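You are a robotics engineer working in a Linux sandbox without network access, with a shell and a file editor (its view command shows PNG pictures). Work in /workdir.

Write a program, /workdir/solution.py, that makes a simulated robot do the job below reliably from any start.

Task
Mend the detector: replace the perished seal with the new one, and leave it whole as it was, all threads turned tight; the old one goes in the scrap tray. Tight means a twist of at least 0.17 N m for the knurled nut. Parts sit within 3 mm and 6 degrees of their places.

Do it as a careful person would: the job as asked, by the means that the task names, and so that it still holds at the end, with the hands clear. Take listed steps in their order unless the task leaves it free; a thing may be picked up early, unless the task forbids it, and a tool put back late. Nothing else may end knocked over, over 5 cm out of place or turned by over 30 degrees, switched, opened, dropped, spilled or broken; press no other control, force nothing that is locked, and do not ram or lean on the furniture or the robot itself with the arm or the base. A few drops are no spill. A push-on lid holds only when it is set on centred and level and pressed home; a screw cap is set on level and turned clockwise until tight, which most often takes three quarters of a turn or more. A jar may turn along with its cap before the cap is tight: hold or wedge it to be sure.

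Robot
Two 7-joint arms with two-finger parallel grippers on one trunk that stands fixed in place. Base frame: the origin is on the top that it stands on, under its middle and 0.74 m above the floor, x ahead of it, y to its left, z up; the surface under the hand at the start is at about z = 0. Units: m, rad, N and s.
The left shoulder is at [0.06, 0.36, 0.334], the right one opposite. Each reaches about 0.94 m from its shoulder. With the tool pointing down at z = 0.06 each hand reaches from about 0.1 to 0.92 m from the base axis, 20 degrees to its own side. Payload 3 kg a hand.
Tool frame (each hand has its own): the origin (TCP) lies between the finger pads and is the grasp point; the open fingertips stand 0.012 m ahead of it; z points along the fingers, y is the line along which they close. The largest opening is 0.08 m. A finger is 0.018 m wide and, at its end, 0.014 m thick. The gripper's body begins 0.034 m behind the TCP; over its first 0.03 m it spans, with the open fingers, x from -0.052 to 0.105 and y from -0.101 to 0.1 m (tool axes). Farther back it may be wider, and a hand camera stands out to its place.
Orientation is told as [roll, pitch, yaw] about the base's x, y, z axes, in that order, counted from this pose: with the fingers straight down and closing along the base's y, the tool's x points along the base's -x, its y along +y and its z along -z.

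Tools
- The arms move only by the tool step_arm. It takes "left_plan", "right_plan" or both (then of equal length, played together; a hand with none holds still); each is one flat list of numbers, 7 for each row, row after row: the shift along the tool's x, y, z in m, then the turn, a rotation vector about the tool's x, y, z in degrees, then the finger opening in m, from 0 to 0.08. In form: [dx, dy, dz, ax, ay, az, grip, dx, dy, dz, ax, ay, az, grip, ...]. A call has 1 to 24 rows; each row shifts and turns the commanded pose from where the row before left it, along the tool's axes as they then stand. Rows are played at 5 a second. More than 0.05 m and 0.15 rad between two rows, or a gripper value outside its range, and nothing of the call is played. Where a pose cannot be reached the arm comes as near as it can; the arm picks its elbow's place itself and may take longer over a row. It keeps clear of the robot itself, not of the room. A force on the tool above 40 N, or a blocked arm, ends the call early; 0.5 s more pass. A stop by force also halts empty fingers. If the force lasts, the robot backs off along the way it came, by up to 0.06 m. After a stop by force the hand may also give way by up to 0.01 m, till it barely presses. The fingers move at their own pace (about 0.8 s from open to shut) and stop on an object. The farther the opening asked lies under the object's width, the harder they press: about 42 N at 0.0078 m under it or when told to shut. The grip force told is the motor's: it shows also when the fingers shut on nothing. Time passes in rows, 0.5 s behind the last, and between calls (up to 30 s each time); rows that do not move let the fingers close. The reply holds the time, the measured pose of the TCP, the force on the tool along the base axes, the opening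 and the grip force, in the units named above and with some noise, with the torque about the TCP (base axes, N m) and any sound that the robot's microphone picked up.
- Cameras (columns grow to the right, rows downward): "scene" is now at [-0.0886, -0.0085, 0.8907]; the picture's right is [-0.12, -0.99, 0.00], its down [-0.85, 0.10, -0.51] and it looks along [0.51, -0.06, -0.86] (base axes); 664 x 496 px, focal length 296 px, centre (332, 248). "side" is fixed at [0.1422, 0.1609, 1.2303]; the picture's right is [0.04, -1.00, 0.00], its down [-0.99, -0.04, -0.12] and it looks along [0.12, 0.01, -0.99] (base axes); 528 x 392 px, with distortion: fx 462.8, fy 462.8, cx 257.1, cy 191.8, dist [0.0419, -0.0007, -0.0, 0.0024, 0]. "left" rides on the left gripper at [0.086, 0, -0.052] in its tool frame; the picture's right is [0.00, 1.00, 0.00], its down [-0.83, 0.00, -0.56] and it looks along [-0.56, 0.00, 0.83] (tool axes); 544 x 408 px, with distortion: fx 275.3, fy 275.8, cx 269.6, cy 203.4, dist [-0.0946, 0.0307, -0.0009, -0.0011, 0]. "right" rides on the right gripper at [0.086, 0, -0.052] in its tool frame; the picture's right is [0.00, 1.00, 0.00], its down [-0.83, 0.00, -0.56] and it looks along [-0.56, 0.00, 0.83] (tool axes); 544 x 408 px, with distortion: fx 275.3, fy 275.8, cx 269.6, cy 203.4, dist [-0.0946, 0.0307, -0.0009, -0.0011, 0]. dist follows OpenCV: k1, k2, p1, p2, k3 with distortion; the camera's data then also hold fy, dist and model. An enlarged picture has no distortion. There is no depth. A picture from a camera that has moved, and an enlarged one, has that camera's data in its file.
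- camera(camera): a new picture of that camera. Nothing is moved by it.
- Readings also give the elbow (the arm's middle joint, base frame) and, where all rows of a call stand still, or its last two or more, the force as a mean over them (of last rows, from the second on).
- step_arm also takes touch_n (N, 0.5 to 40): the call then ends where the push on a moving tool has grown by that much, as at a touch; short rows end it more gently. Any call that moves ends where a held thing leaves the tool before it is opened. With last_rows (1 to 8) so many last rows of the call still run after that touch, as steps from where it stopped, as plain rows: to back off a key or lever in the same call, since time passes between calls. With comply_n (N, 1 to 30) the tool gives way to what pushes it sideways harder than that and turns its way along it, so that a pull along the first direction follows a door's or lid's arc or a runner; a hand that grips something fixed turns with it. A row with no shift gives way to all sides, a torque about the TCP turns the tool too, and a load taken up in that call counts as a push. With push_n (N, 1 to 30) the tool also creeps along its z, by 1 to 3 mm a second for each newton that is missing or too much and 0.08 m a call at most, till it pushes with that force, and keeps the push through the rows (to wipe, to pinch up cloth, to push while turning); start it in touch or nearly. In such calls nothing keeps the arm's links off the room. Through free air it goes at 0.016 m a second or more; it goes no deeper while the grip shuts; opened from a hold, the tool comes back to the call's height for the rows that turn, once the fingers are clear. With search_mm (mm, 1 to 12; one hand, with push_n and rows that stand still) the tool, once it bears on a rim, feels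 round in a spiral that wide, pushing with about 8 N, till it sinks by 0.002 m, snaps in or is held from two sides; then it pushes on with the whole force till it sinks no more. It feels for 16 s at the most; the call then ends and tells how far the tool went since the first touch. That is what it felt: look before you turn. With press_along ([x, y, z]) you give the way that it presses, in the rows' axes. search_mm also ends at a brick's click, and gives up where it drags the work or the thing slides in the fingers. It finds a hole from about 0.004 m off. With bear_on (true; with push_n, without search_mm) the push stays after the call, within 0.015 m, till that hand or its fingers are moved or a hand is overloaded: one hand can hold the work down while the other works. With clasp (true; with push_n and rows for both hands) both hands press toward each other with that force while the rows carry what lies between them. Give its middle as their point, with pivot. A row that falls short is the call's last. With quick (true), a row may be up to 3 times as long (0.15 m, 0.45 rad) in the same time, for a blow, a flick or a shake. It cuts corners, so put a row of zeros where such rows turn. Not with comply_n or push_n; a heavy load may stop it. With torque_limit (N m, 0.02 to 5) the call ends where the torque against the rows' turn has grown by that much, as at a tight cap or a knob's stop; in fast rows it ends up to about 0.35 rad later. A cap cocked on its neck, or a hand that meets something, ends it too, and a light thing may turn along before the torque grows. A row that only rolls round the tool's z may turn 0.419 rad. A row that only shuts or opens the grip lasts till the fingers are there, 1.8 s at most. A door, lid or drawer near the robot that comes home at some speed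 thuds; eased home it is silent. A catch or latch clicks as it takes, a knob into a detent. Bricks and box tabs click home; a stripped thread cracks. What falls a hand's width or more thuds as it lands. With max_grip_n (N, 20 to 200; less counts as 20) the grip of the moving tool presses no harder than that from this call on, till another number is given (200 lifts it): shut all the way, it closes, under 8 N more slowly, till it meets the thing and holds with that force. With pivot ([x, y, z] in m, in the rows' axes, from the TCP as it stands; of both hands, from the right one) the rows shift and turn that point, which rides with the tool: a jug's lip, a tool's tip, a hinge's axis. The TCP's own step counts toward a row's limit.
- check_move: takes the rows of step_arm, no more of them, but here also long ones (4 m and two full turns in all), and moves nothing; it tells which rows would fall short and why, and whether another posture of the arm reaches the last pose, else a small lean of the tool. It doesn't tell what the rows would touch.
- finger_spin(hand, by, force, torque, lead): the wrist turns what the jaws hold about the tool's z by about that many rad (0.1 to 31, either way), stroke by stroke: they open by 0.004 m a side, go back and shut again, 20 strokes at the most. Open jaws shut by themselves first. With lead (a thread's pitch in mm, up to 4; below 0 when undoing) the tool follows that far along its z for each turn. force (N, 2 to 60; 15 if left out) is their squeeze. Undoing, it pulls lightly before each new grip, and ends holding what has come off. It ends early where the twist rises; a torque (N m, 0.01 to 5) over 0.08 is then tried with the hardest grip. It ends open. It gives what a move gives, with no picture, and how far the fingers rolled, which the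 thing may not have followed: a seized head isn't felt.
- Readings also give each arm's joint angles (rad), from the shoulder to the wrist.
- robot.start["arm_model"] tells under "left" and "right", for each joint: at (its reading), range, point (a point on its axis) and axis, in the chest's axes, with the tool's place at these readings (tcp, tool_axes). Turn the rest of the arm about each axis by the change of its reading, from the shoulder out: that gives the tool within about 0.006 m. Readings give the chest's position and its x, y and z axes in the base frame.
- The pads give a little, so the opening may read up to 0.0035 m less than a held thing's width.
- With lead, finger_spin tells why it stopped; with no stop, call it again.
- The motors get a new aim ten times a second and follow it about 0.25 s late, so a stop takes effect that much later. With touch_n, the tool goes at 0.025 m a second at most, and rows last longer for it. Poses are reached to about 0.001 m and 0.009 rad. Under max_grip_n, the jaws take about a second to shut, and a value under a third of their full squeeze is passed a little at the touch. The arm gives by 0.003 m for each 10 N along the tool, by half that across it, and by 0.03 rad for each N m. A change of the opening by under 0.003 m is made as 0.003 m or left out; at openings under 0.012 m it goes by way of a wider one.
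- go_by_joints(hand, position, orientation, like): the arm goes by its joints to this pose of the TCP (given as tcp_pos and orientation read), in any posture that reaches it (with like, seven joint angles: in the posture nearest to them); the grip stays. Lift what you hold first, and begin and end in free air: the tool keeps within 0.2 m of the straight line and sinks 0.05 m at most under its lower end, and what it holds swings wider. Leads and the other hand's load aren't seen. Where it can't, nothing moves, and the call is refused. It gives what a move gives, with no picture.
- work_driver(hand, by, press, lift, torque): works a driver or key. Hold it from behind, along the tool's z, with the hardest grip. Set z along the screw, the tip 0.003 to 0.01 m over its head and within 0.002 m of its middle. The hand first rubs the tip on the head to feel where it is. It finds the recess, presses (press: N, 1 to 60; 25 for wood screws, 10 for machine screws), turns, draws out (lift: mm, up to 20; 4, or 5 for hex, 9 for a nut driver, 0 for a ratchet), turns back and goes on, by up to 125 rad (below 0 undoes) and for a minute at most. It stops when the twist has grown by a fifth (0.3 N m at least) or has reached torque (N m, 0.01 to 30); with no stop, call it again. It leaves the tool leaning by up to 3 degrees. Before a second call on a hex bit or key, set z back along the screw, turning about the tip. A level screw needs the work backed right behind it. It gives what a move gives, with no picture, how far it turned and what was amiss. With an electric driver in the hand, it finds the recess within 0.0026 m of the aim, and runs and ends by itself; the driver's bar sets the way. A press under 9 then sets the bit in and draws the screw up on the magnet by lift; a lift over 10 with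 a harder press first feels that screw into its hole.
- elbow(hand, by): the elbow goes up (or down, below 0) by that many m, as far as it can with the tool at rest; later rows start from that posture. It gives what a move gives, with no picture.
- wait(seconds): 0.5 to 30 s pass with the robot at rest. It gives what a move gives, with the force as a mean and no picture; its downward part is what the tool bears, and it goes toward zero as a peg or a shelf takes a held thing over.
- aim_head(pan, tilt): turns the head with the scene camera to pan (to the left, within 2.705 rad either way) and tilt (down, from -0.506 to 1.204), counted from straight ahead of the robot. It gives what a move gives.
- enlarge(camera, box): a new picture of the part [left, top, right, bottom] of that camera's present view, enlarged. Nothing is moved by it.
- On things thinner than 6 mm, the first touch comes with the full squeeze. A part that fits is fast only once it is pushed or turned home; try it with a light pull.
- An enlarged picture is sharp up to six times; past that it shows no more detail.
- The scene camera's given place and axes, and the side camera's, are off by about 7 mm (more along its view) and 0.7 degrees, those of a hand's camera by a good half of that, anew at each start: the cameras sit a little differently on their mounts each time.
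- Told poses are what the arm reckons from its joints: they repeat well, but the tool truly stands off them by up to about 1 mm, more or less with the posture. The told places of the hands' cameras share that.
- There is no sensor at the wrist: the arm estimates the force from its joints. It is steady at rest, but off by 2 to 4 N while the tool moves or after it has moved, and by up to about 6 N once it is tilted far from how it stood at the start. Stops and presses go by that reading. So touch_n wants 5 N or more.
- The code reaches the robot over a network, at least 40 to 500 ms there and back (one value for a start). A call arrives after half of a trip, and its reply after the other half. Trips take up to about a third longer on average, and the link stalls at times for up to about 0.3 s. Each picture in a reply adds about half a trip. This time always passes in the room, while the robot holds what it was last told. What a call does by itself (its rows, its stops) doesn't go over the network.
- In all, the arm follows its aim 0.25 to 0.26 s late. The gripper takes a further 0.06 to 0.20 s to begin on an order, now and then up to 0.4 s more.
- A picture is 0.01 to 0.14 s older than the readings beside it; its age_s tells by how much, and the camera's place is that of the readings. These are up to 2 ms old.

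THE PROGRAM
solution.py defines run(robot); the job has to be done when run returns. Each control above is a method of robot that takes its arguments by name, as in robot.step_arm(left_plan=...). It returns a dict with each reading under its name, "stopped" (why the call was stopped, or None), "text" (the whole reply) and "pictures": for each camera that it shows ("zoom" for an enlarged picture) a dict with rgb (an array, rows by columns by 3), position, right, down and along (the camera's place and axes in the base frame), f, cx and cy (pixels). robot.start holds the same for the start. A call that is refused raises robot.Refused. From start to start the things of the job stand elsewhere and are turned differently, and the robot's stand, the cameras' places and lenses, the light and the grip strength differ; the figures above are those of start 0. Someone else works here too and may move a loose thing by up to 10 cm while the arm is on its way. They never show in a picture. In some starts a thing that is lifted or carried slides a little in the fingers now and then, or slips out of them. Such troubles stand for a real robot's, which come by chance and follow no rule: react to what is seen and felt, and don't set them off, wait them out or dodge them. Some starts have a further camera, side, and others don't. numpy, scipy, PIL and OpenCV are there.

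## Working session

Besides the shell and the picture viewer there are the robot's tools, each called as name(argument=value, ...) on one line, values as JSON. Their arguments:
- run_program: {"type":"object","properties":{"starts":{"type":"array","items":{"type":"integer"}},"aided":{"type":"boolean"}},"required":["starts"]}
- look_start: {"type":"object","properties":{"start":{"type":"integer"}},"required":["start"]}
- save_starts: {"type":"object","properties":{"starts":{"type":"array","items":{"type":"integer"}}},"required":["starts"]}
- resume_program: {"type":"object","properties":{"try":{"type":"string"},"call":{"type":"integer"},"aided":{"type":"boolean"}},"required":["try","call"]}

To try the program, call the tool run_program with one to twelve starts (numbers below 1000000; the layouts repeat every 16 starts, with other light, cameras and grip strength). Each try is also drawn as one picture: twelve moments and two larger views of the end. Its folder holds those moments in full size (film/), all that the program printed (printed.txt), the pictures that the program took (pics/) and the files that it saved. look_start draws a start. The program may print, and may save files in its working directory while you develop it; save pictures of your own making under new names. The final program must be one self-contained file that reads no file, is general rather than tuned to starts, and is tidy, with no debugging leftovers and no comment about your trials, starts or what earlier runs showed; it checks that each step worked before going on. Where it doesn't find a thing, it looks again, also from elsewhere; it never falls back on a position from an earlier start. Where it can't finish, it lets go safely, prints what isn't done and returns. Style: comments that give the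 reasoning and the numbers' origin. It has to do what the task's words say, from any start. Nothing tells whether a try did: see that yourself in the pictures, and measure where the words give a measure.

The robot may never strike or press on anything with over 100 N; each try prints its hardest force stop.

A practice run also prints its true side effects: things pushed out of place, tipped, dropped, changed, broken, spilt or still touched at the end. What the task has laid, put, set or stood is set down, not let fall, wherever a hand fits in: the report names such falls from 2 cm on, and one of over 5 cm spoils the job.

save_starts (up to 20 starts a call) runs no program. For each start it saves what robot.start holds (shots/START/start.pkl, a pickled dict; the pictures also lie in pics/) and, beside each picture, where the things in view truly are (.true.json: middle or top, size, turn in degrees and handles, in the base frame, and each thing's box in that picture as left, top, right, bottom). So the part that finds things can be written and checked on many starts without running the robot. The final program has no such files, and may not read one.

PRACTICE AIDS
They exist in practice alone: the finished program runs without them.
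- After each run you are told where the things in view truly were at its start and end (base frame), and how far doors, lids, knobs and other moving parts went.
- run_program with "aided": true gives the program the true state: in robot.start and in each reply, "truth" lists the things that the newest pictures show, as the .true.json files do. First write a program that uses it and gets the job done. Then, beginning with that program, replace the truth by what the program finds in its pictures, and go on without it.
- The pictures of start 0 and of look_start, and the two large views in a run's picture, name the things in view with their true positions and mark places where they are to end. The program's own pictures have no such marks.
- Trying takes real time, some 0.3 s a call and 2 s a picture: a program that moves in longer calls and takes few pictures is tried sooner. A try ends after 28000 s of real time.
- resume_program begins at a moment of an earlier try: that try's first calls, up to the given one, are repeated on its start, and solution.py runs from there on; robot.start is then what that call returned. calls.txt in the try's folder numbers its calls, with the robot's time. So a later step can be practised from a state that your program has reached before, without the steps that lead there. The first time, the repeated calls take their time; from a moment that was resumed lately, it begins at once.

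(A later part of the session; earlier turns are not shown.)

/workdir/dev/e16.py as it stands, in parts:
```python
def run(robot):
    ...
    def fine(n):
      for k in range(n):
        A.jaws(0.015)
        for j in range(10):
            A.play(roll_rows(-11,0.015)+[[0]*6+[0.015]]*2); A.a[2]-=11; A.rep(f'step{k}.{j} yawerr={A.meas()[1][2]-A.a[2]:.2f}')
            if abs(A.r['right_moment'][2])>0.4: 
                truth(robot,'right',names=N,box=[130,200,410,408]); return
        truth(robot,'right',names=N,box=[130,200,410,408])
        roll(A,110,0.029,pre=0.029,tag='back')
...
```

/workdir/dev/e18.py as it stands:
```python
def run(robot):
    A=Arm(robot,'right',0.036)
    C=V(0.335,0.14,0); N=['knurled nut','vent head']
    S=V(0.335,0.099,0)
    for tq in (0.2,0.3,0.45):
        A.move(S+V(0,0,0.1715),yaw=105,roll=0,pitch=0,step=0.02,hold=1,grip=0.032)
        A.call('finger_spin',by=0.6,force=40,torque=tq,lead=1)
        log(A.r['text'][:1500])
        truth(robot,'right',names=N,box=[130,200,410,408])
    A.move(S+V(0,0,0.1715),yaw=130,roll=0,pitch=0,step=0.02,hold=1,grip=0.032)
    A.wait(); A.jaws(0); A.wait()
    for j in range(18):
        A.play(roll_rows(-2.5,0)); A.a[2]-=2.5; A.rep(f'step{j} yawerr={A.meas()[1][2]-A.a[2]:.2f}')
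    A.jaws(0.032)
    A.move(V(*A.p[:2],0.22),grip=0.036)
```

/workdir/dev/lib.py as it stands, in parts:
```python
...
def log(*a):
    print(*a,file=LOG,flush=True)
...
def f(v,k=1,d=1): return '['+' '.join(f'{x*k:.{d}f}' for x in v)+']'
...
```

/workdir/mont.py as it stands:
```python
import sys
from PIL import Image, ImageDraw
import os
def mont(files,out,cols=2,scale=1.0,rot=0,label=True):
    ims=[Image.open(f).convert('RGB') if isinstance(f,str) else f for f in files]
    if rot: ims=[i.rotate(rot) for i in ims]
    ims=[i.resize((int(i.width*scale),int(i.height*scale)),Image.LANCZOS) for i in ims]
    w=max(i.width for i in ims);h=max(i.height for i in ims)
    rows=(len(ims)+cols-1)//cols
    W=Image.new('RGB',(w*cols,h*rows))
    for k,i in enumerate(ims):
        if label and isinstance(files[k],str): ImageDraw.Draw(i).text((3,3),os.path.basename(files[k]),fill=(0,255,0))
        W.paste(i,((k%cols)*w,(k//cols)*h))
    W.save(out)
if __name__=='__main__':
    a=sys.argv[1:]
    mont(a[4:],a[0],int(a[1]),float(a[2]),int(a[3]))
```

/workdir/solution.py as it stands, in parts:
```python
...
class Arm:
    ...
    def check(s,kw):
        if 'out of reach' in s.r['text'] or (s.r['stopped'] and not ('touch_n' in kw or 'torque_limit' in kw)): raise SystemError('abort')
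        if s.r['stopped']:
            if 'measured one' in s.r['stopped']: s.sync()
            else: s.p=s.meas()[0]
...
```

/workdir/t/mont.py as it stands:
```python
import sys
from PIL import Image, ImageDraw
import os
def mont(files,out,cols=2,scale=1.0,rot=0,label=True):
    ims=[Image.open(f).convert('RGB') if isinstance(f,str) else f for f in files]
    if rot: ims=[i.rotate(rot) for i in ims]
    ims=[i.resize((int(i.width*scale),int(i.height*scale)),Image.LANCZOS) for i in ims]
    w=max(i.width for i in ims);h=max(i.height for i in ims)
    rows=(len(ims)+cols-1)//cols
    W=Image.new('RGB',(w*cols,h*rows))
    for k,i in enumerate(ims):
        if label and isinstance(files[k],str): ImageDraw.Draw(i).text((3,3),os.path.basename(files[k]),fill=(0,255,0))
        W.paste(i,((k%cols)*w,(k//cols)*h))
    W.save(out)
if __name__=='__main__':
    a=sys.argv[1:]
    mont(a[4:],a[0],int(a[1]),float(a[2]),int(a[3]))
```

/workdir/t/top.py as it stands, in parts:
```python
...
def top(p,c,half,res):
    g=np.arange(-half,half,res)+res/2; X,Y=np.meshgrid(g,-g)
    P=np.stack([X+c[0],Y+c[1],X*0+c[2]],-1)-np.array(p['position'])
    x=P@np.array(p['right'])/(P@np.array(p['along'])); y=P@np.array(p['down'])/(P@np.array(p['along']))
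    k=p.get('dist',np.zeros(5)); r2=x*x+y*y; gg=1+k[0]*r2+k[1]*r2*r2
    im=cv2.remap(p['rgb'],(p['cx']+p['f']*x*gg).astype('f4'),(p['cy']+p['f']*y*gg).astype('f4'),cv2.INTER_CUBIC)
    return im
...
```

View /tmp/m.png

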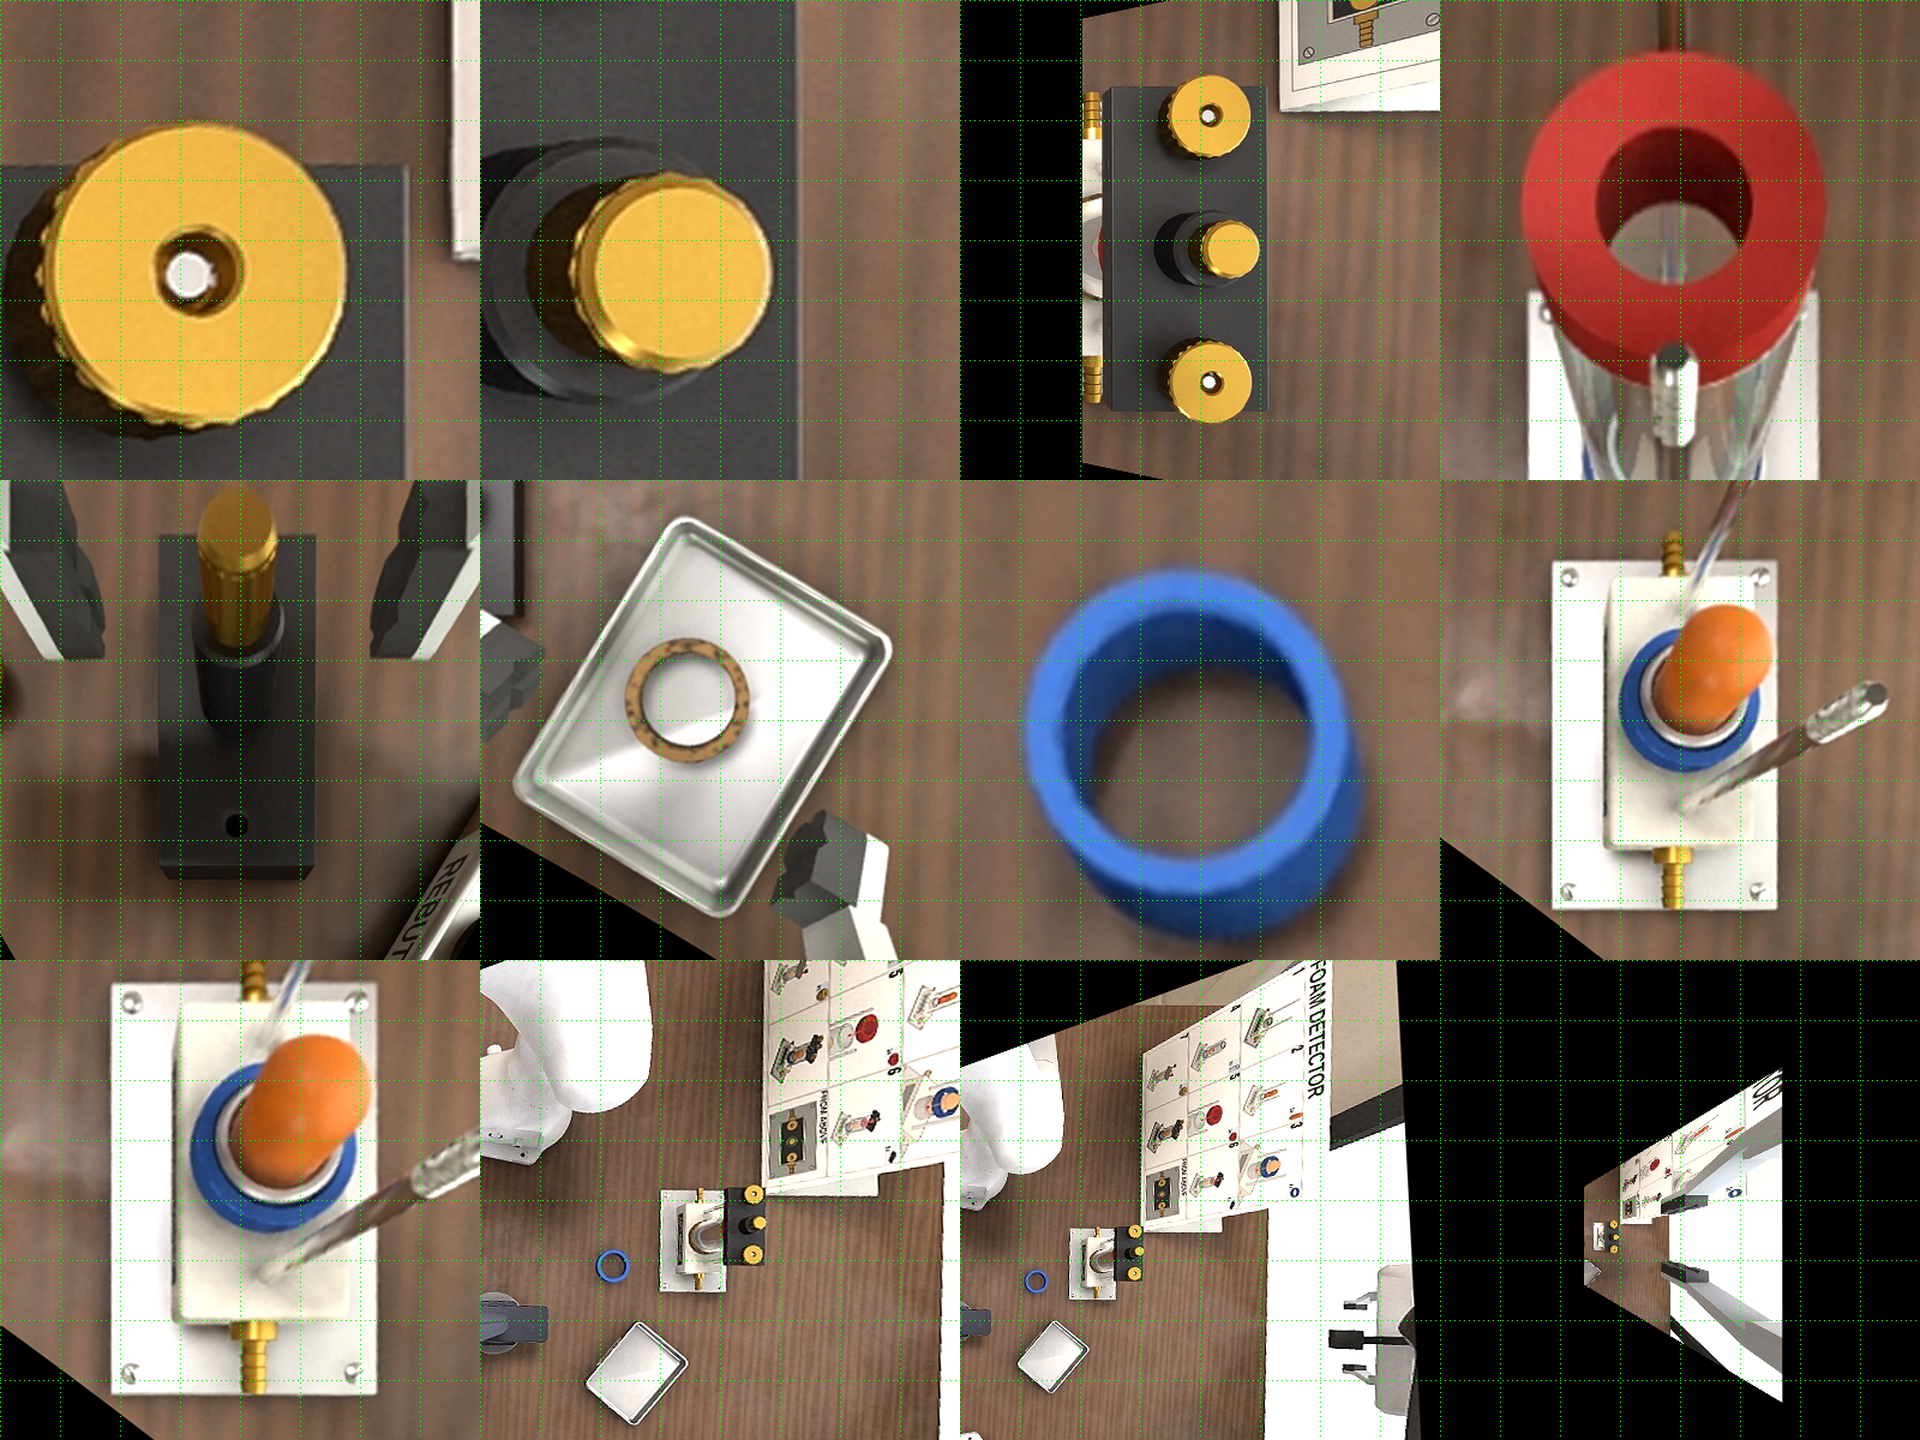

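```bash
mkdir -p /workdir/src && cd /workdir && cat > src/a_parts.py <<'E'
"""Change the foam detector's seal with the right arm.

Order of work: nuts off, vent head off, sight tube (with its gasket) off, perished seal
into the scrap tray, new seal on, tube on, head on, nuts on and tight.

Lengths are in m and angles in degrees. The parts' sizes were measured on the parts, the
hand's are from the robot's description. Where things are comes from the pictures alone.
"""
from dataclasses import dataclass, field

import cv2
import numpy as np
from scipy.optimize import least_squares
from scipy.spatial.transform import Rotation

UP = np.array([0.0, 0.0, 1.0])
DOWNWARD = np.diag([-1.0, 1.0, -1.0])       # the tool's axes at roll = pitch = yaw = 0


def heading(yaw):
    """The level unit vector at this angle from the base's x."""
    return np.array([np.cos(np.radians(yaw)), np.sin(np.radians(yaw)), 0.0])


def turned(roll=0.0, pitch=0.0, yaw=0.0):
    return Rotation.from_euler("xyz", [roll, pitch, yaw], degrees=True).as_matrix()


def at_height(place, z):
    return np.array([place[0], place[1], z])


def apart(a, b):
    """The level distance between two places."""
    return float(np.hypot(a[0] - b[0], a[1] - b[1]))


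def nearest_angle(angle, to, period=360):
    return angle + period * np.round((to - angle) / period)


def ramp(value, low, high):
    return np.clip((value - low) / (high - low), 0, 1)


# ------------------------------------------------------------------------- the parts

STUD = 0.041                                # each stud's distance from the detector's axis
STUD_TOP = 0.170
FLOAT_TOP = 0.104


def circle(radius, z, x=0.0, side=False, count=48):
    """Edge points as rows of (place, tangent, normal of the face that shows the edge)."""
    out = np.array([heading(a) for a in np.arange(count) * 360 / count])
    return np.stack([radius * out + [x, 0, z], np.cross(UP, out),
                     out if side else 0 * out + UP], axis=1)


def rectangle(length, width, z, side=False, corner=0.002):
    rows = []
    for yaw in (0, 90, 180, 270):
        reach, half = (length / 2, width / 2) if yaw % 180 == 0 else (width / 2, length / 2)
        out, along = heading(yaw), heading(yaw + 90)
        rows += [[reach * out + s * along + z * UP, along, out if side else UP]
                 for s in np.linspace(corner - half, half - corner, 24)]
    return np.array(rows)


def ring(inner, outer):
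    return lambda x, y: (np.hypot(x, y) >= inner) & (np.hypot(x, y) <= outer)


def border(length, width, inner, outer):
    """The strip that lies between two distances outside a rectangle (inside it below 0)."""
    def test(x, y):
        beyond = np.maximum(abs(x) - length / 2, abs(y) - width / 2)
        return (beyond >= inner) & (beyond <= outer)
    return test


@dataclass(frozen=True, eq=False)
class Kind:
    """What a thing looks like and how it is held; its origin is the middle of its foot."""
    radius: float               # of a circle round it
    height: float
    colour: str                 # of its top face
    face_z: float               # that face's height
    face: object                # (x, y) -> where the colour is
    around: object              # (x, y) -> where it is not
    edges: np.ndarray
    round: bool = True
    seat: float = 0.0           # the height of its foot in the whole detector
    hold_z: float = 0.0         # the TCP's height over its foot
    width: float = 0.0          # what the opening reads when it is held
    shut: float = 0.0           # the opening asked to hold it
    opening: float = 0.0        # the opening that passes it


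def _brass_tops(x, y, grow=0.0):
    return (np.hypot(abs(x) - STUD, y) < 0.011 + grow) | (np.hypot(x, y) < 0.007 + grow)


# The fingertips stand 0.012 ahead of the TCP, so hold_z of 0.0145 and more keeps them off
# the face that the part stands on. Rigid parts are asked 5 to 8 mm under their width.
NUT = Kind(0.0125, 0.016, "brass", 0.016, ring(0.005, 0.011), ring(0.021, 0.027),
           np.concatenate([circle(0.0122, 0.016), circle(0.0037, 0.016, count=32)]),
           seat=0.155, hold_z=0.0165, width=0.024, shut=0.019, opening=0.042)
HEAD = Kind(0.060, 0.042, "grey", 0.012,
            lambda x, y: border(0.108, 0.052, -1, -0.003)(x, y) & (np.hypot(x, y) > 0.02),
            border(0.108, 0.052, 0.008, 0.018),
            np.concatenate([rectangle(0.108, 0.052, 0.012), rectangle(0.108, 0.052, 0, True),
                            circle(0.0038, 0.012, STUD, count=16),
                            circle(0.0038, 0.012, -STUD, count=16),
                            circle(0.0078, 0.0415, count=32)]),
            round=False, seat=0.143, hold_z=0.0145, width=0.0515, shut=0.044, opening=0.072)
TUBE = Kind(0.025, 0.089, "red", 0.089, ring(0.014, 0.024), ring(0.036, 0.044),
            np.concatenate([circle(0.025, 0.089), circle(0.013, 0.089),
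                            circle(0.025, 0.080, side=True), circle(0.025, 0, side=True)]),
            seat=0.054, hold_z=0.0745, width=0.0496, shut=0.044, opening=0.072)
_RING_EDGES = np.concatenate([circle(0.027, 0.012), circle(0.021, 0.012),
                              circle(0.027, 0, side=True)])
# A seal squashes to an oval. At these openings it pushes back with 3 N, enough to carry it,
# and its hole stays wide enough to find the float's domed top.
NEW_SEAL = Kind(0.027, 0.012, "blue", 0.012, ring(0.021, 0.027),
                lambda x, y: ring(0, 0.009)(x, y) | ring(0.038, 0.044)(x, y), _RING_EDGES,
                seat=0.042, hold_z=0.0145, width=0.0376, shut=0.038, opening=0.072)
OLD_SEAL = Kind(0.027, 0.012, "tan", 0.012, NEW_SEAL.face, NEW_SEAL.around, _RING_EDGES,
                seat=0.042, hold_z=0.0145, width=0.0363, shut=0.036, opening=0.068)
TRAY = Kind(0.089, 0.022, "grey", 0.018, border(0.140, 0.110, -1, -0.006),
            border(0.140, 0.110, 0.008, 0.022), rectangle(0.140, 0.110, 0.022, corner=0.012),
            round=False)
# The whole detector shows as three brass discs in a row on the black head.
DETECTOR = Kind(0.060, 0.185, "brass", 0.174, _brass_tops,
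                lambda x, y: border(0.108, 0.052, -1, 0.004)(x, y) & ~_brass_tops(x, y, 0.007),
                np.concatenate([circle(r, 0.171, x, count=32) for r in (0.0122, 0.0037)
                                for x in (STUD, -STUD)] + [circle(0.0078, 0.1845, count=32)]),
                round=False)


@dataclass
class Thing:
    name: str
    kind: Kind
    place: np.ndarray = field(default_factory=lambda: np.zeros(3))
    yaw: float = 0.0
    score: float = 0.0          # how well it matched in the picture, 0 to 1

E
cat > src/b_seeing.py <<'E'

# ---------------------------------------------------------------------------- seeing

def sample(image, pixels):
    """The image's values at an array of (column, row), zero outside it."""
    flat = pixels.reshape(-1, 2).astype(np.float32)
    padded = np.pad(flat, ((0, -len(flat) % 1024), (0, 0))).reshape(-1, 1024, 2)  # remap's limit
    values = cv2.remap(image, padded, None, cv2.INTER_LINEAR)
    return values.reshape(-1, *image.shape[2:])[:len(flat)].reshape(
        pixels.shape[:-1] + image.shape[2:])


def grid(centre, half, cell, z):
    """A level square of points, rows along y and columns along x."""
    steps = np.arange(-round(half / cell), round(half / cell) + 1) * cell
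    x, y = np.meshgrid(centre[0] + steps, centre[1] + steps)
    return np.stack([x, y, np.full_like(x, z)], axis=-1)


class View:
    """One picture without distortion, with its camera."""

    def __init__(self, picture, table=None):
        self.told_axes = Rotation.from_matrix(
            np.array([picture[k] for k in ("right", "down", "along")], float)).as_matrix()
        self.told_place = np.array(picture["position"], float)
        self.focal, self.middle = picture["f"], np.array([picture["cx"], picture["cy"]])
        self.set_mount(np.zeros(6))
        rgb = cv2.GaussianBlur(np.asarray(picture["rgb"], np.float32), (0, 0), 0.8)
        # Ratios of the channels do not change with shade. Edges are judged on a flatter
        # logarithm, since the grain would rule in the dark.
        logs = np.log(rgb + 2)
        self.warm, self.gold = logs[..., 0] - logs[..., 1], logs[..., 1] - logs[..., 2]
        self.light = logs[..., 1]
        self.tones = np.log(rgb + 15)
        self.open = np.ones(rgb.shape[:2], np.float32)      # 0 where the fingers are
        self.table = table                                  # the bare top's warm, gold, light

    def set_mount(self, mount):
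        """Correct the told camera by a shift and a turn (rad), both in its own axes."""
        self.axes = Rotation.from_rotvec(mount[3:]).as_matrix() @ self.told_axes
        self.place = self.told_place + mount[:3] @ self.told_axes

    def pixel(self, points):
        local = (points - self.place) @ self.axes.T
        return self.middle + self.focal * local[..., :2] / np.maximum(local[..., 2:], 1e-3)

    def hide(self, corners):
        hull = cv2.convexHull(np.clip(self.pixel(corners), -4000, 4000).astype(np.int32))
        cv2.fillConvexPoly(self.open, hull, 0.0)

    def learn_table(self):
        """Most of what lies in front of the robot is bare top, so the median is its colour."""
        pixels = self.pixel(grid((0.33, 0), 0.3, 0.01, 0))
        seen = pixels[sample(self.open, pixels) > 0.99]
        self.table = [np.median(sample(m, seen)) for m in (self.warm, self.gold, self.light)]

    def colour(self, name):
        """How surely each pixel has this colour. The bounds leave room for a camera's cast
        (about 0.1 in warm and gold) and for brass that glare has washed out."""
        warm, gold = self.warm - self.table[0], self.gold - self.table[1]
        blue = ramp(-self.warm - self.gold, 0.3, 0.7)
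        not_orange = ramp(self.warm, 0.72, 0.58)
        return {
            "blue": lambda: blue,
            "red": lambda: ramp(self.warm - self.gold, 0.4, 0.7),
            "orange": lambda: ramp(self.gold, 0.5, 0.8) * (1 - not_orange),
            "brass": lambda: ramp(self.gold - self.warm, 0.15, 0.4) * not_orange,
            "tan": lambda: ramp(gold, 0.1, 0.25) * ramp(gold, 0.9, 0.7) * not_orange,
            "grey": lambda: ramp(-warm - gold, 0.1, 0.26) * (1 - blue),
            "table": lambda: (ramp(np.hypot(warm, 0.7 * gold), 0.22, 0.14)
                              * ramp(self.light - self.table[2], 0.85, 0.7)),
        }[name]().astype(np.float32)

    def share(self, name, points):
        """The share of these points, as far as they are in view, that has this colour."""
        pixels = self.pixel(points)
        seen = sample(self.open, pixels)
        return float((sample(self.colour(name), pixels) * seen).sum() / max(seen.sum(), 1))

    def spot(self, kind, near, reach, foot=0.0, count=4):
        """Where within reach the colours suit a thing that stands on this height, best
        first: the picture is redrawn from above at the height of the thing's top face."""
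        cell = min(0.004, kind.radius / 8)
        points = grid(near, reach + kind.radius + 0.03, cell, foot + kind.face_z)
        pixels = self.pixel(points)
        seen = (sample(self.open, pixels) > 0.99).astype(np.float32)
        painted = sample(self.colour(kind.colour), pixels) * seen
        stamp = grid((0, 0), kind.radius + 0.022, cell, 0)
        yaws = [0] if kind.round else np.arange(0, 180, 7.5)
        scores = []
        for yaw in yaws:
            x, y = stamp @ heading(yaw), stamp @ heading(yaw + 90)
            means = []
            for region in (kind.face(x, y), kind.around(x, y)):
                kernel = (region / region.sum()).astype(np.float32)
                means.append(cv2.filter2D(painted, -1, kernel)
                             / np.maximum(cv2.filter2D(seen, -1, kernel), 0.75))
            scores.append(means[0] - means[1])
        best, which = np.max(scores, axis=0), np.argmax(scores, axis=0)
        best[np.linalg.norm(points[..., :2] - near[:2], axis=-1) > reach] = 0
        found = []
        while len(found) < count and best.max() > 0.35:
            at = np.unravel_index(best.argmax(), best.shape)
            found.append(Thing("", kind, at_height(points[at], foot), yaws[which[at]], best[at]))
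            best[np.linalg.norm(points - points[at], axis=-1) < kind.radius * 1.2] = 0
        return found

    def contrast(self, pixels, across, step):
        """How much the tones change over two steps across an edge."""
        change = sample(self.tones, pixels + step * across) - sample(self.tones, pixels - step * across)
        return np.linalg.norm(change, axis=-1)

    def fit(self, edges, place, axes, spans, frame=np.eye(3)):
        """Lay a thing's edges on the picture's, starting from this place and these axes.

        spans tells how far it may lie off along and about the frame's axes (0: not at all).
        Gives the six offsets found and the share of the edges that the picture bears out.
        """
        spans = np.array(spans, float)
        free = np.flatnonzero(spans)

        def posed(offsets, points):
            turn = frame @ Rotation.from_rotvec(offsets[..., 3:], degrees=True).as_matrix() @ frame.T
            return (points @ np.swapaxes(turn @ axes, -1, -2)
                    + (place + offsets[..., :3] @ frame.T)[..., None, :])

        def visible(offsets):
            points, ahead, out = (posed(offsets, edges[:, 0] + e)
                                  for e in (0, 1e-4 * edges[:, 1], edges[:, 2]))
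            pixels = self.pixel(points)
            across = (self.pixel(ahead) - pixels) @ [[0, 1], [-1, 0]]
            across /= np.linalg.norm(across, axis=1, keepdims=True) + 1e-12
            keep = ((np.sum((out - points) * (self.place - points), axis=1) > 0)
                    & (sample(self.open, pixels) > 0.99))
            return edges[keep, 0], pixels[keep], across[keep]

        offsets = np.zeros(6)
        points, pixels, across = visible(offsets)
        if len(points) < 24:
            return offsets, 0.0
        # First try the whole range, in steps that move the edges by 2.5 pixels.
        rates = [np.abs(np.sum((self.pixel(posed(np.eye(6)[i] * spans[i] / 100, points)) - pixels)
                               * across, axis=1)).mean() * 100 for i in free]
        steps = [np.linspace(-1, 1, 1 + 2 * int(np.clip(r / 2.0, 1, 14))) for r in rates]
        trials = np.zeros((np.prod([len(s) for s in steps]), 6))
        trials[:, free] = np.stack(np.meshgrid(*steps), axis=-1).reshape(-1, len(free)) * spans[free]
        strength = self.contrast(self.pixel(posed(trials, points[::2])), across[::2], 2.5)
        offsets = trials[np.mean(strength / (strength + 0.3), axis=1).argmax()]
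        # Then draw each edge point to the nearest strong edge, over an ever shorter way.
        for way in (5.0, 3.0, 2.0):
            points, pixels, across = visible(offsets)
            if len(points) < 24:
                return offsets, 0.0
            slides = np.linspace(-1.5, 1.5, 31) * way
            strength = self.contrast(pixels[:, None] + slides[:, None] * across[:, None],
                                     across[:, None], 1.0)
            best = (strength * np.exp(-0.5 * (slides / way) ** 2)).argmax(axis=1)
            weight = ramp(strength[np.arange(len(best)), best], 0.06, 0.2)

            def misses(values):
                offsets[free] = values * spans[free]
                moved = np.sum((self.pixel(posed(offsets, points)) - pixels) * across, axis=1)
                return np.r_[(moved - slides[best]) * weight, 0.3 * values]

            miss = misses(least_squares(misses, offsets[free] / spans[free], loss="cauchy").x)
        return offsets, float(np.mean(weight * (abs(miss[:len(weight)]) < 1.5 * weight + 1e-9)))

    def refine(self, thing, span=0.008, turn=8.0):
        """The thing as its edges place it, taken to stand level on the same height."""
        offsets, score = self.fit(thing.kind.edges, thing.place, turned(yaw=thing.yaw),
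                                  [span, span, 0, 0, 0, 0 if thing.kind.round else turn])
        return Thing(thing.name, thing.kind, thing.place + offsets[:3], thing.yaw + offsets[5], score)


def calibrate(views, detector):
    """The hand camera's mounting error and the detector's true place, from pictures of the
    two nuts taken from different sides and heights: a camera error turns with the hand,
    the nuts do not. Also gives the misfit in pixels."""
    sightings = []
    for view in views:
        view.set_mount(np.zeros(6))
        rough = view.spot(DETECTOR, detector.place, 0.03, count=1)
        if not rough:
            continue
        whole = view.refine(rough[0], 0.006, 5)
        along = heading(nearest_angle(whole.yaw, detector.yaw, 180))
        for side in (-1, 1):
            nut = view.refine(Thing("", NUT, whole.place + side * STUD * along + NUT.seat * UP), 0.004)
            if nut.score > 0.45:
                sightings.append((view, side, view.pixel(nut.place + NUT.height * UP)))
    if len(sightings) < 8:
        return np.zeros(6), detector, np.inf

    def misses(x):
        out = [x[:3] / 0.008, x[3:6] / 0.014]       # the told spread, 4 mm and 0.4 degrees, as 0.5 px
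        for view, side, pixel in sightings:
            view.set_mount(x[:6])
            top = at_height(x[6:8], NUT.seat + NUT.height) + side * STUD * heading(x[8])
            out.append(view.pixel(top) - pixel)
        return np.concatenate(out)

    best = least_squares(misses, np.r_[np.zeros(6), detector.place[:2], detector.yaw],
                         loss="soft_l1", x_scale=[1e-3] * 8 + [1]).x
    return (best[:6], Thing(detector.name, DETECTOR, at_height(best[6:8], 0), best[8], 1.0),
            float(np.median(abs(misses(best)[6:]))))

E
cat > t/common.py <<'E'
import sys,pickle,glob,json,time,numpy as np
from PIL import Image
for fn in sorted(glob.glob('/workdir/src/[a-z]_*.py')): exec(compile(open(fn).read(),fn,'exec'))
from mont import mont
np.set_printoptions(precision=2,suppress=True,linewidth=200)
def load(fn):
    j=json.load(open(fn.replace('.png','.json'))); j['rgb']=np.array(Image.open(fn).convert('RGB')); return j
def draw(pic,v,edges,place,axes=np.eye(3),col=(0,255,0),im=None,k=1):
    if im is None: im=cv2.resize(np.clip(pic['rgb']*1.3,0,255).astype(np.uint8),None,fx=k,fy=k,interpolation=cv2.INTER_CUBIC)
    P=edges[:,0]@axes.T+place; N=edges[:,2]@axes.T
    for p in v.pixel(P[np.sum(N*(v.place-P),1)>0]): cv2.circle(im,(int(round((p[0]+.5)*k-.5)),int(round((p[1]+.5)*k-.5))),1,col,-1)
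    return im
E
cat > t/t1.py <<'E'
from common import *
for n in range(36):
    d=pickle.load(open(f'/workdir/shots/{n}/start.pkl','rb'))
    T={t['name']:t for t in json.load(open(glob.glob(f'/workdir/shots/{n}/pics/*scene.true.json')[0]))} if n<0 else None
    tj=json.load(open(glob.glob(f'/workdir/shots/{n}/pics/*scene.true.json')[0])); tj=tj['things'] if isinstance(tj,dict) and 'things' in tj else tj
    T={t['name']:t for t in tj}
    v=View(d['pictures']['scene']); v.learn_table(); t0=time.time(); o=[]
    for kind,name in ((DETECTOR,'vent head'),(NEW_SEAL,'seal'),(TRAY,'scrap tray')):
        F=v.spot(kind,np.array([0.35,0,0]),0.5); t=T.get(name)
        c=np.array(t.get('centre',t.get('top'))) if t else np.zeros(3)
        o.append(name+' '+' '.join(f"{f.score:.2f}@{apart(f.place,c)*1e3:.0f}"+('' if kind.round or apart(f.place,c)>0.03 else f"/{nearest_angle(f.yaw,t['yaw'],180)-t['yaw']:.0f}") for f in F))
    print(n,' | '.join(o),'%.1f'%(time.time()-t0))
for fn in sorted(glob.glob('/workdir/runs/027_start*/data.pkl')):
    d=pickle.load(open(fn,'rb')); T={t['name']:t for t in d['start']['truth']}
    C=np.array(T['vent head']['centre']); C[2]=0; psi=T['vent head']['yaw']%180
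    v=View(d['v'][1][1]); v.learn_table(); t0=time.time()
    vs=[View(p,v.table) for tag,p,_,_ in d['v'] if tag in('lo','hiz')]
    m,det,e=calibrate(vs,Thing('',DETECTOR,C+[0.005,0.005,0],psi+3))
    print(fn[18:30],'dC',(det.place-C)[:2]*1e3,'dpsi %.2f'%(det.yaw-psi),m[:3]*1e3,np.degrees(m[3:]),'%.2f'%e,np.array(v.table),'%.1f'%(time.time()-t0))
E
python3 t/t1.py
```

```text
0 vent head 0.78@8/0 0.40@79 0.35@73 | seal 0.81@7 | scrap tray 0.98@12/2 0.68@494 0.65@403 0.54@602 1.0
1 vent head 0.82@8/0 0.38@76 0.36@73 | seal 0.75@7 | scrap tray 1.00@10/-0 0.72@362 0.70@320 0.55@289 1.0
2 vent head 0.88@2/0 0.39@82 0.37@79 | seal 0.72@4 | scrap tray 0.99@5/-2 0.73@396 0.72@298 0.59@421 1.0
3 vent head 0.82@10/0 0.41@81 0.38@77 | seal 0.89@6 | scrap tray 1.00@11/2 0.66@372 0.66@387 0.58@543 1.0
4 vent head 0.84@9/0 0.42@82 0.38@74 | seal 0.53@7 | scrap tray 0.99@8/-4 0.69@452 0.68@285 0.50@570 1.0
5 vent head 0.81@17/0 0.41@72 0.38@72 0.36@89 | seal 0.61@18 | scrap tray 1.00@16/2 0.68@213 0.66@264 0.56@485 1.0
6 vent head 0.63@9/0 | seal 0.74@10 | scrap tray 0.98@6/-0 0.71@428 0.61@369 0.51@419 1.0
7 vent head 0.83@5/0 0.39@76 0.35@79 | seal 0.43@7 | scrap tray 1.00@2/4 0.70@244 0.69@366 0.57@520 1.0
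8 vent head 0.79@16/0 0.43@87 0.35@77 0.35@73 | seal 0.87@13 | scrap tray 0.99@9/4 0.73@268 0.66@390 0.52@638 1.0
9 vent head 0.89@3/0 0.39@80 0.37@80 | seal 0.80@5 | scrap tray 0.99@9/0 0.75@309 0.71@229 0.59@490 1.0
10 vent head 0.77@8/0 0.37@84 0.37@65 | seal  | scrap tray 1.00@18/-2 0.67@419 0.63@445 0.55@541 1.0
11 vent head 0.84@13/0 0.46@84 0.39@71 | seal 0.67@17 | scrap tray 1.00@12/-2 0.72@356 0.65@379 0.61@557 1.0
12 vent head 0.85@6/0 0.39@72 0.39@86 0.35@69 | seal 0.93@6 | scrap tray 0.99@5/2 0.68@384 0.64@313 0.56@553 1.0
13 vent head 0.90@6/0 0.51@75 0.40@84 | seal 0.82@7 | scrap tray 1.00@7/-2 0.67@161 0.66@202 0.62@286 1.0
14 vent head 0.80@9/0 0.36@85 | seal 0.93@11 | scrap tray 0.98@14/-2 0.76@358 0.68@234 0.52@511 1.0
15 vent head 0.89@7/0 0.43@72 0.40@77 0.37@78 | seal 0.88@5 | scrap tray 1.00@8/-3 0.63@365 0.62@323 0.50@563 1.0
16 vent head 0.64@6/0 | seal 0.86@4 | scrap tray 0.97@4/2 0.67@408 0.66@497 0.51@601 1.0
17 vent head 0.85@5/0 0.40@85 0.38@77 | seal 0.89@4 | scrap tray 1.00@6/-0 0.71@362 0.69@325 0.52@291 1.0
18 vent head 0.90@17/0 0.42@57 0.39@97 | seal 0.80@19 | scrap tray 1.00@14/-2 0.72@303 0.67@406 0.56@608 1.0
19 vent head 0.80@9/0 0.43@72 0.38@89 | seal 0.77@13 | scrap tray 0.99@8/2 0.67@403 0.63@382 0.58@555 1.0
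20 vent head 0.73@5/0 0.38@75 | seal 0.72@5 | scrap tray 0.97@2/-4 0.70@457 0.64@296 0.50@566 1.0
21 vent head 0.79@5/0 0.44@76 0.39@78 0.36@71 | seal 0.76@6 | scrap tray 1.00@9/2 0.67@229 0.63@262 0.57@484 1.0
22 vent head 0.88@16/0 0.48@63 0.40@88 0.39@61 | seal 0.88@21 | scrap tray 1.00@24/-0 0.66@443 0.61@384 0.59@639 1.0
23 vent head 0.77@4/0 0.38@79 | seal 0.51@4 | scrap tray 0.99@10/4 0.71@230 0.69@353 0.55@349 1.0
24 vent head 0.90@6/0 0.56@71 0.41@84 0.39@69 | seal 0.58@3 | scrap tray 0.99@5/4 0.72@264 0.64@412 0.54@701 1.0
25 vent head 0.93@8/0 0.40@79 0.40@81 | seal 0.92@12 | scrap tray 1.00@12/0 0.75@316 0.70@227 0.59@495 1.0
26 vent head 0.78@15/0 0.39@68 | seal  | scrap tray 1.00@14/-2 0.66@405 0.65@456 0.57@509 1.0
27 vent head 0.72@19/0 | seal 0.80@23 | scrap tray 0.99@23/-2 0.74@356 0.70@428 0.59@591 1.0
28 vent head 0.87@9/0 0.42@79 0.38@82 0.38@73 | seal 0.88@8 | scrap tray 1.00@11/2 0.66@305 0.64@370 0.56@547 1.0
29 vent head 0.83@7/0 0.39@88 | seal 0.64@9 | scrap tray 0.99@6/-2 0.68@158 0.66@185 0.62@274 1.0
30 vent head 0.85@4/0 0.39@80 0.38@76 | seal 0.78@4 | scrap tray 1.00@8/-2 0.70@215 0.69@346 0.53@336 1.0
31 vent head 0.81@5/0 0.45@70 0.36@85 | seal 0.68@3 | scrap tray 1.00@1/-3 0.64@339 0.61@360 0.50@614 1.0
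32 vent head 0.61@1/0 | seal 0.69@6 | scrap tray 0.97@9/2 0.70@414 0.66@492 0.52@609 1.0
33 vent head 0.86@19/0 0.39@67 0.38@99 | seal 0.87@21 | scrap tray 1.00@23/-0 0.73@305 0.72@350 0.60@629 1.0
34 vent head 0.86@25/0 0.45@58 0.38@102 | seal 0.97@22 | scrap tray 0.99@18/-2 0.72@414 0.72@320 0.60@447 1.0
35 vent head 0.61@11/0 | seal 0.83@12 | scrap tray 0.96@13/2 0.71@404 0.67@371 0.59@565 1.0
start1/data. dC [-1.06  0.86] dpsi 0.10 [-1.65  2.98 -6.96] [-0.15  0.07  0.01] 0.28 [0.26 0.23 4.28] 0.5
start10/data dC [ 0.97 -1.19] dpsi -0.17 [-3.28 -3.72  4.97] [ 0.14 -0.23 -0.23] 0.65 [0.23 0.19 4.11] 0.5
start13/data dC [ 1.5  -0.27] dpsi -0.18 [-3.44  0.06  3.  ] [0.49 0.23 0.07] 0.41 [0.2  0.2  4.05] 0.5
start15/data dC [1.3 0.7] dpsi -0.31 [-3.02 -2.11 -0.42] [-0.08  0.07 -0.  ] 0.43 [0.21 0.17 4.44] 0.4
start4/data. dC [-1.68  0.2 ] dpsi -0.29 [ 1.22 -4.   -8.01] [-0.16  0.34  0.25] 0.33 [0.27 0.18 4.13] 0.5
start5/data. dC [-0.91 -0.33] dpsi 0.01 [1.2  2.15 2.36] [-0.09 -0.34 -0.16] 0.46 [0.23 0.19 4.36] 0.4
start6/data. dC [1.34 0.66] dpsi -0.00 [ 2.32 -3.08 -0.66] [ 0.13 -0.41 -0.15] 0.56 [0.24 0.17 4.29] 0.4
start7/data. dC [-1.38  0.39] dpsi -0.01 [-1.96  1.28 -5.56] [0.08 0.46 0.23] 0.47 [0.26 0.18 4.44] 0.4
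start8/data. dC [0.11 1.54] dpsi -0.27 [-2.85  2.31 -3.56] [-0.31 -0.28 -0.25] 0.33 [0.21 0.14 4.48] 0.5
```

```bash
cd /workdir && cat > src/c_moving.py <<'E'

# ---------------------------------------------------------------------------- moving

SHOULDER = np.array([0.06, -0.36, 0.0])     # the right arm's first axis


class Trouble(Exception):
    """A step did not go as it should."""


class Slipped(Trouble):
    """The held thing has left the fingers."""


@dataclass
class Pose:
    place: np.ndarray
    yaw: float                  # counted on past a full turn, as the wrist winds
    pitch: float = 0.0
    roll: float = 0.0

    @property
    def axes(self):
        return turned(self.roll, self.pitch, self.yaw) @ DOWNWARD

    def at(self, z):
        return Pose(at_height(self.place, z), self.yaw, self.pitch, self.roll)

    def raised(self, by):
        return self.at(self.place[2] + by)

    def towards(self, other, step, turn):
        """Evenly spaced poses on the way to another, that one included."""
        a, b = (np.r_[p.place, p.yaw, p.pitch, p.roll] for p in (self, other))
        count = 1 + int(max(np.linalg.norm((b - a)[:3]) / step, np.linalg.norm((b - a)[3:]) / turn))
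        return [Pose(v[:3], *v[3:]) for v in np.linspace(a, b, count + 1)[1:]]


def easy_yaw(place):
    """The yaw in the middle of the last joint's range (-209 to 119) with the hand upright."""
    return np.degrees(np.arctan2(place[1] - SHOULDER[1], place[0] - SHOULDER[0])) + 45


def box_points(xs, ys, zs, gap=0.014):
    sides = [np.linspace(a, b, 2 + int(abs(b - a) / gap)) for a, b in (xs, ys, zs)]
    points = np.stack(np.meshgrid(*sides), axis=-1).reshape(-1, 3)
    return points[((points == points.min(0)) | (points == points.max(0))).any(axis=1)]


def finger_points(opening, side):
    """One finger in the tool's axes: its pad, and its shank, which bends outward."""
    return [box_points((-0.0105, 0.0105), side * (opening / 2 + np.array(ys)), zs)
            for ys, zs in (((-0.001, 0.015), (0.013, -0.010)), ((0.003, 0.027), (-0.010, -0.040)))]


# The hand behind the fingers in the tool's axes: palm, the box on its back, the camera's
# bar and the last link. Only the faces towards the work are needed.
HAND = np.concatenate([box_points((-0.031, 0.031), (-0.101, 0.101), (-0.034, -0.047)),
                       box_points((-0.053, -0.040), (-0.035, 0.035), (-0.049, -0.086)),
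                       box_points((0.040, 0.105), (-0.022, 0.022), (-0.034, -0.047)),
                       box_points((-0.044, 0.044), (-0.044, 0.044), (-0.108, -0.220), 0.03)])


def hand_points(pose, opening):
    """Points on the hand and wrist in the base frame."""
    local = np.concatenate([HAND] + finger_points(opening, 1) + finger_points(opening, -1))
    # The wrist's housing (radius 0.05) sits 0.207 behind the TCP, 0.088 towards the arm.
    along = pose.axes[:, 2]
    back = pose.place - 0.207 * along
    arm = at_height(SHOULDER, back[2]) - back
    arm -= (arm @ along) * along
    housing = back + 0.088 * arm / (np.linalg.norm(arm) + 1e-9)
    return np.concatenate([local @ pose.axes.T + pose.place,
                           housing + box_points((-0.045, 0.045), (-0.045, 0.045), (-0.048, -0.048), 0.025)])


class Hand:
    """The right hand. Rows are reckoned from the measured pose, so errors do not add up."""

    def __init__(self, robot):
        self.robot, self.now = robot, robot.start
        self.opening = self.width               # as last asked
        self.yaw = easy_yaw(self.now["right_tcp_pos"]) - 45 - np.degrees(self.now["right_joint angles"][6])

    @property
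    def pose(self):
        roll, pitch, yaw = np.degrees(self.now["right_orientation"])
        return Pose(np.array(self.now["right_tcp_pos"], float), nearest_angle(yaw, self.yaw), pitch, roll)

    @property
    def width(self):
        return self.now["right_grip_width"]

    def rows(self, poses, step, turn):
        rows, last = [], self.pose
        for goal in poses:
            for pose in last.towards(goal, step, turn):
                spin = Rotation.from_matrix(last.axes.T @ pose.axes).as_rotvec(degrees=True)
                rows.append([*(last.axes.T @ (pose.place - last.place)), *spin, self.opening])
                last = pose
        return rows

    def play(self, rows, **limits):
        """Play rows; False if a touch or a torque that was asked for ended them."""
        for first in range(0, len(rows), 24):
            part = np.array(rows[first:first + 24], float)
            self.now = self.robot.step_arm(right_plan=part.ravel().tolist(), **limits)
            stopped = self.now["stopped"]
            # Follow the yaw through each call: a call turns by less than half a turn net.
            self.yaw = self.pose.yaw if stopped else nearest_angle(self.pose.yaw, self.yaw - part[:, 5].sum())
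            if "out of reach" in self.now["text"]:
                raise Trouble("a pose was out of reach")
            if stopped:
                if limits and "asked" in stopped:
                    return False
                raise (Slipped if "left the" in stopped else Trouble)(stopped)
        return True

    def go(self, *poses, step=0.04, touch=None):
        """Move through these poses by so much a row; False if a touch (N) ended it."""
        return self.play(self.rows(poses, step, 8.0), **({"touch_n": touch} if touch else {}))

    def settle(self, pose):
        """Take out what the arm falls short by, up to 1 mm, before a close fit."""
        for _ in range(3):
            now = self.pose
            if np.linalg.norm(now.place - pose.place) < 0.0004 and abs(now.yaw - pose.yaw) < 0.4:
                return
            self.go(pose, step=0.01)

    def jaws(self, opening):
        self.opening = opening
        self.play([[0] * 6 + [opening]])

    def can_reach(self, poses):
        rows = self.rows(poses, 1.0, 80.0)
        try:
            return "fall short" not in self.robot.check_move(right_plan=np.ravel(rows).tolist())["text"]
        except self.robot.Refused:
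            return False

    def stroke_rows(self, by, opening, rise=0.0, pace=24.0):
        """Set the jaws, then roll by this much (anticlockwise from above)."""
        count = int(np.ceil(abs(by) / pace))
        return [[0] * 6 + [opening]] + [[0, 0, -rise / count, 0, 0, -by / count, opening]] * count


def park_left_arm(robot, work):
    """Swing the idle arm out to the left, with its shoulder's housing square to the work:
    pointing at it, the housing is in the right wrist's way."""
    model = robot.start["arm_model"]["left"]
    shoulder = model["point"][0]
    bearing = np.arctan2(work[1] - shoulder[1], work[0] - shoulder[0])
    joints = [-bearing, -0.25, bearing - 0.55, 1.8, 0.0, 1.3, 0.0]
    turn, shift = np.eye(3), np.zeros(3)
    for angle, at, axis, point in zip(joints, model["at"], model["axis"], model["point"]):
        step = Rotation.from_rotvec(np.array(axis) * (angle - at)).as_matrix()
        turn, shift = turn @ step, shift + turn @ (point - step @ point)
    chest = np.array(robot.start["chest axes"]).T
    place = chest @ (turn @ model["tcp"] + shift) + robot.start["chest position"]
    axes = chest @ turn @ np.array(model["tool_axes"]).T
    robot.go_by_joints(hand="left", position=place.tolist(), like=[float(j) for j in joints],
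                       orientation=Rotation.from_matrix(axes @ DOWNWARD).as_euler("xyz").tolist())


# -------------------------------------------------------------------- room for the hand

def block_gap(points, place, yaw, half_length, half_width, radius, top):
    """The points' distances from a block with rounded corners that stands on the table."""
    offset = points - place
    level = np.hypot(np.maximum(abs(offset @ heading(yaw)) - half_length, 0),
                     np.maximum(abs(offset @ heading(yaw + 90)) - half_width, 0))
    return np.hypot(np.maximum(level - radius, 0), np.maximum(points[..., 2] - top, 0))


def thing_gap(points, thing):
    if thing.kind is DETECTOR:      # base plate, hose barbs, body, float and the two studs
        blocks = [(0, 0.085, 0.055, 0, 0.005), (0, 0.085, 0.008, 0, 0.032),
                  (0, 0.058, 0.030, 0, 0.042), (0, 0, 0, 0.020, FLOAT_TOP),
                  (STUD, 0, 0, 0.005, STUD_TOP), (-STUD, 0, 0, 0.005, STUD_TOP)]
    elif thing.kind is HEAD:        # plate and boss
        blocks = [(0, 0.054, 0.026, 0, 0.012), (0, 0, 0, 0.013, HEAD.height)]
    elif thing.kind is TRAY:
        blocks = [(0, 0.070, 0.055, 0, TRAY.height)]
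    else:
        blocks = [(0, 0, 0, thing.kind.radius, thing.kind.height)]
    return np.min([block_gap(points, thing.place + x * heading(thing.yaw), thing.yaw, a, b, r,
                             thing.place[2] + top) for x, a, b, r, top in blocks], axis=0)


class Top:
    """Which part of the table is bare. All else, apart from the job's own things, is taken
    to be as tall as the leaflet's stand."""
    CENTRE, HALF, CELL, TALL = np.array([0.35, 0.0, 0.0]), 0.6, 0.005, 0.27

    def __init__(self):
        self.points = grid(self.CENTRE, self.HALF, self.CELL, 0)
        self.bare = np.zeros(self.points.shape[:2], bool)
        self.distance = np.zeros(self.bare.shape, np.float32)

    def add(self, view):
        pixels = view.pixel(self.points)
        self.bare |= sample(view.colour("table") * view.open, pixels) > 0.5

    def measure(self, things):
        """Work out the distances; the things' own ground and what they hide count as bare."""
        for thing in things:
            self.bare |= thing_gap(self.points, thing) < 0.03
        taken = cv2.morphologyEx((~self.bare).astype(np.uint8), cv2.MORPH_OPEN, np.ones((4, 4)))
        self.distance = cv2.distanceTransform(1 - taken, cv2.DIST_L2, 5) * self.CELL

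    def gap(self, points):
        level = sample(self.distance, (points[..., :2] - self.CENTRE[:2] + self.HALF) / self.CELL)
        return np.hypot(level, np.maximum(points[..., 2] - self.TALL, 0))

E
cat > src/d_job.py <<'E'

# --------------------------------------------------------------------------- the job

HIGH = 0.31             # from here the hand's camera sees the work and all round it
HOVER = 0.045           # the TCP over a thing's top for a close look, as in the calibration
STROKE = 110.0          # the most a finger can sweep round a nut without meeting the boss
PITCH = 0.001           # of the thread
NUT_FREE = 0.029        # jaws just off the nut
SIDEWAYS = 74.0         # the hand's pitch at the perished seal: any steeper, the palm meets the float


class Job:
    def __init__(self, robot):
        self.robot, self.hand, self.top = robot, Hand(robot), Top()
        self.mounts = {"right": np.zeros(6), "scene": np.zeros(6)}
        self.tables = {}
        self.things = []
        self.held = None
        self.kept_free = np.zeros((0, 3))

    # ------------------------------------------------------------------ looking

    def look(self, camera="right", at=None, half=0.0):
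        """A picture: the whole view, or enlarged on a ball of this radius round a place."""
        rows, columns = self.robot.start["pictures"][camera]["rgb"].shape[:2]
        box = [0, 0, columns, rows]
        if at is not None:
            lens = self.robot.start["pictures"][camera]
            if camera == "right":       # the camera's place on the hand, from the description
                pose = self.hand.pose
                offset = (at - pose.place) @ pose.axes - [0.086, 0, -0.052]
                local = np.array([[0, 1, 0], [-0.83, 0, -0.56], [-0.56, 0, 0.83]]) @ offset
            else:
                local = self.scene.axes @ (at - self.scene.place)
            middle = np.array([lens["cx"], lens["cy"]]) + lens["f"] * local[:2] / local[2]
            size = np.array([columns, rows]) * np.clip(2 * half * lens["f"] / local[2] / rows, 0.2, 1)
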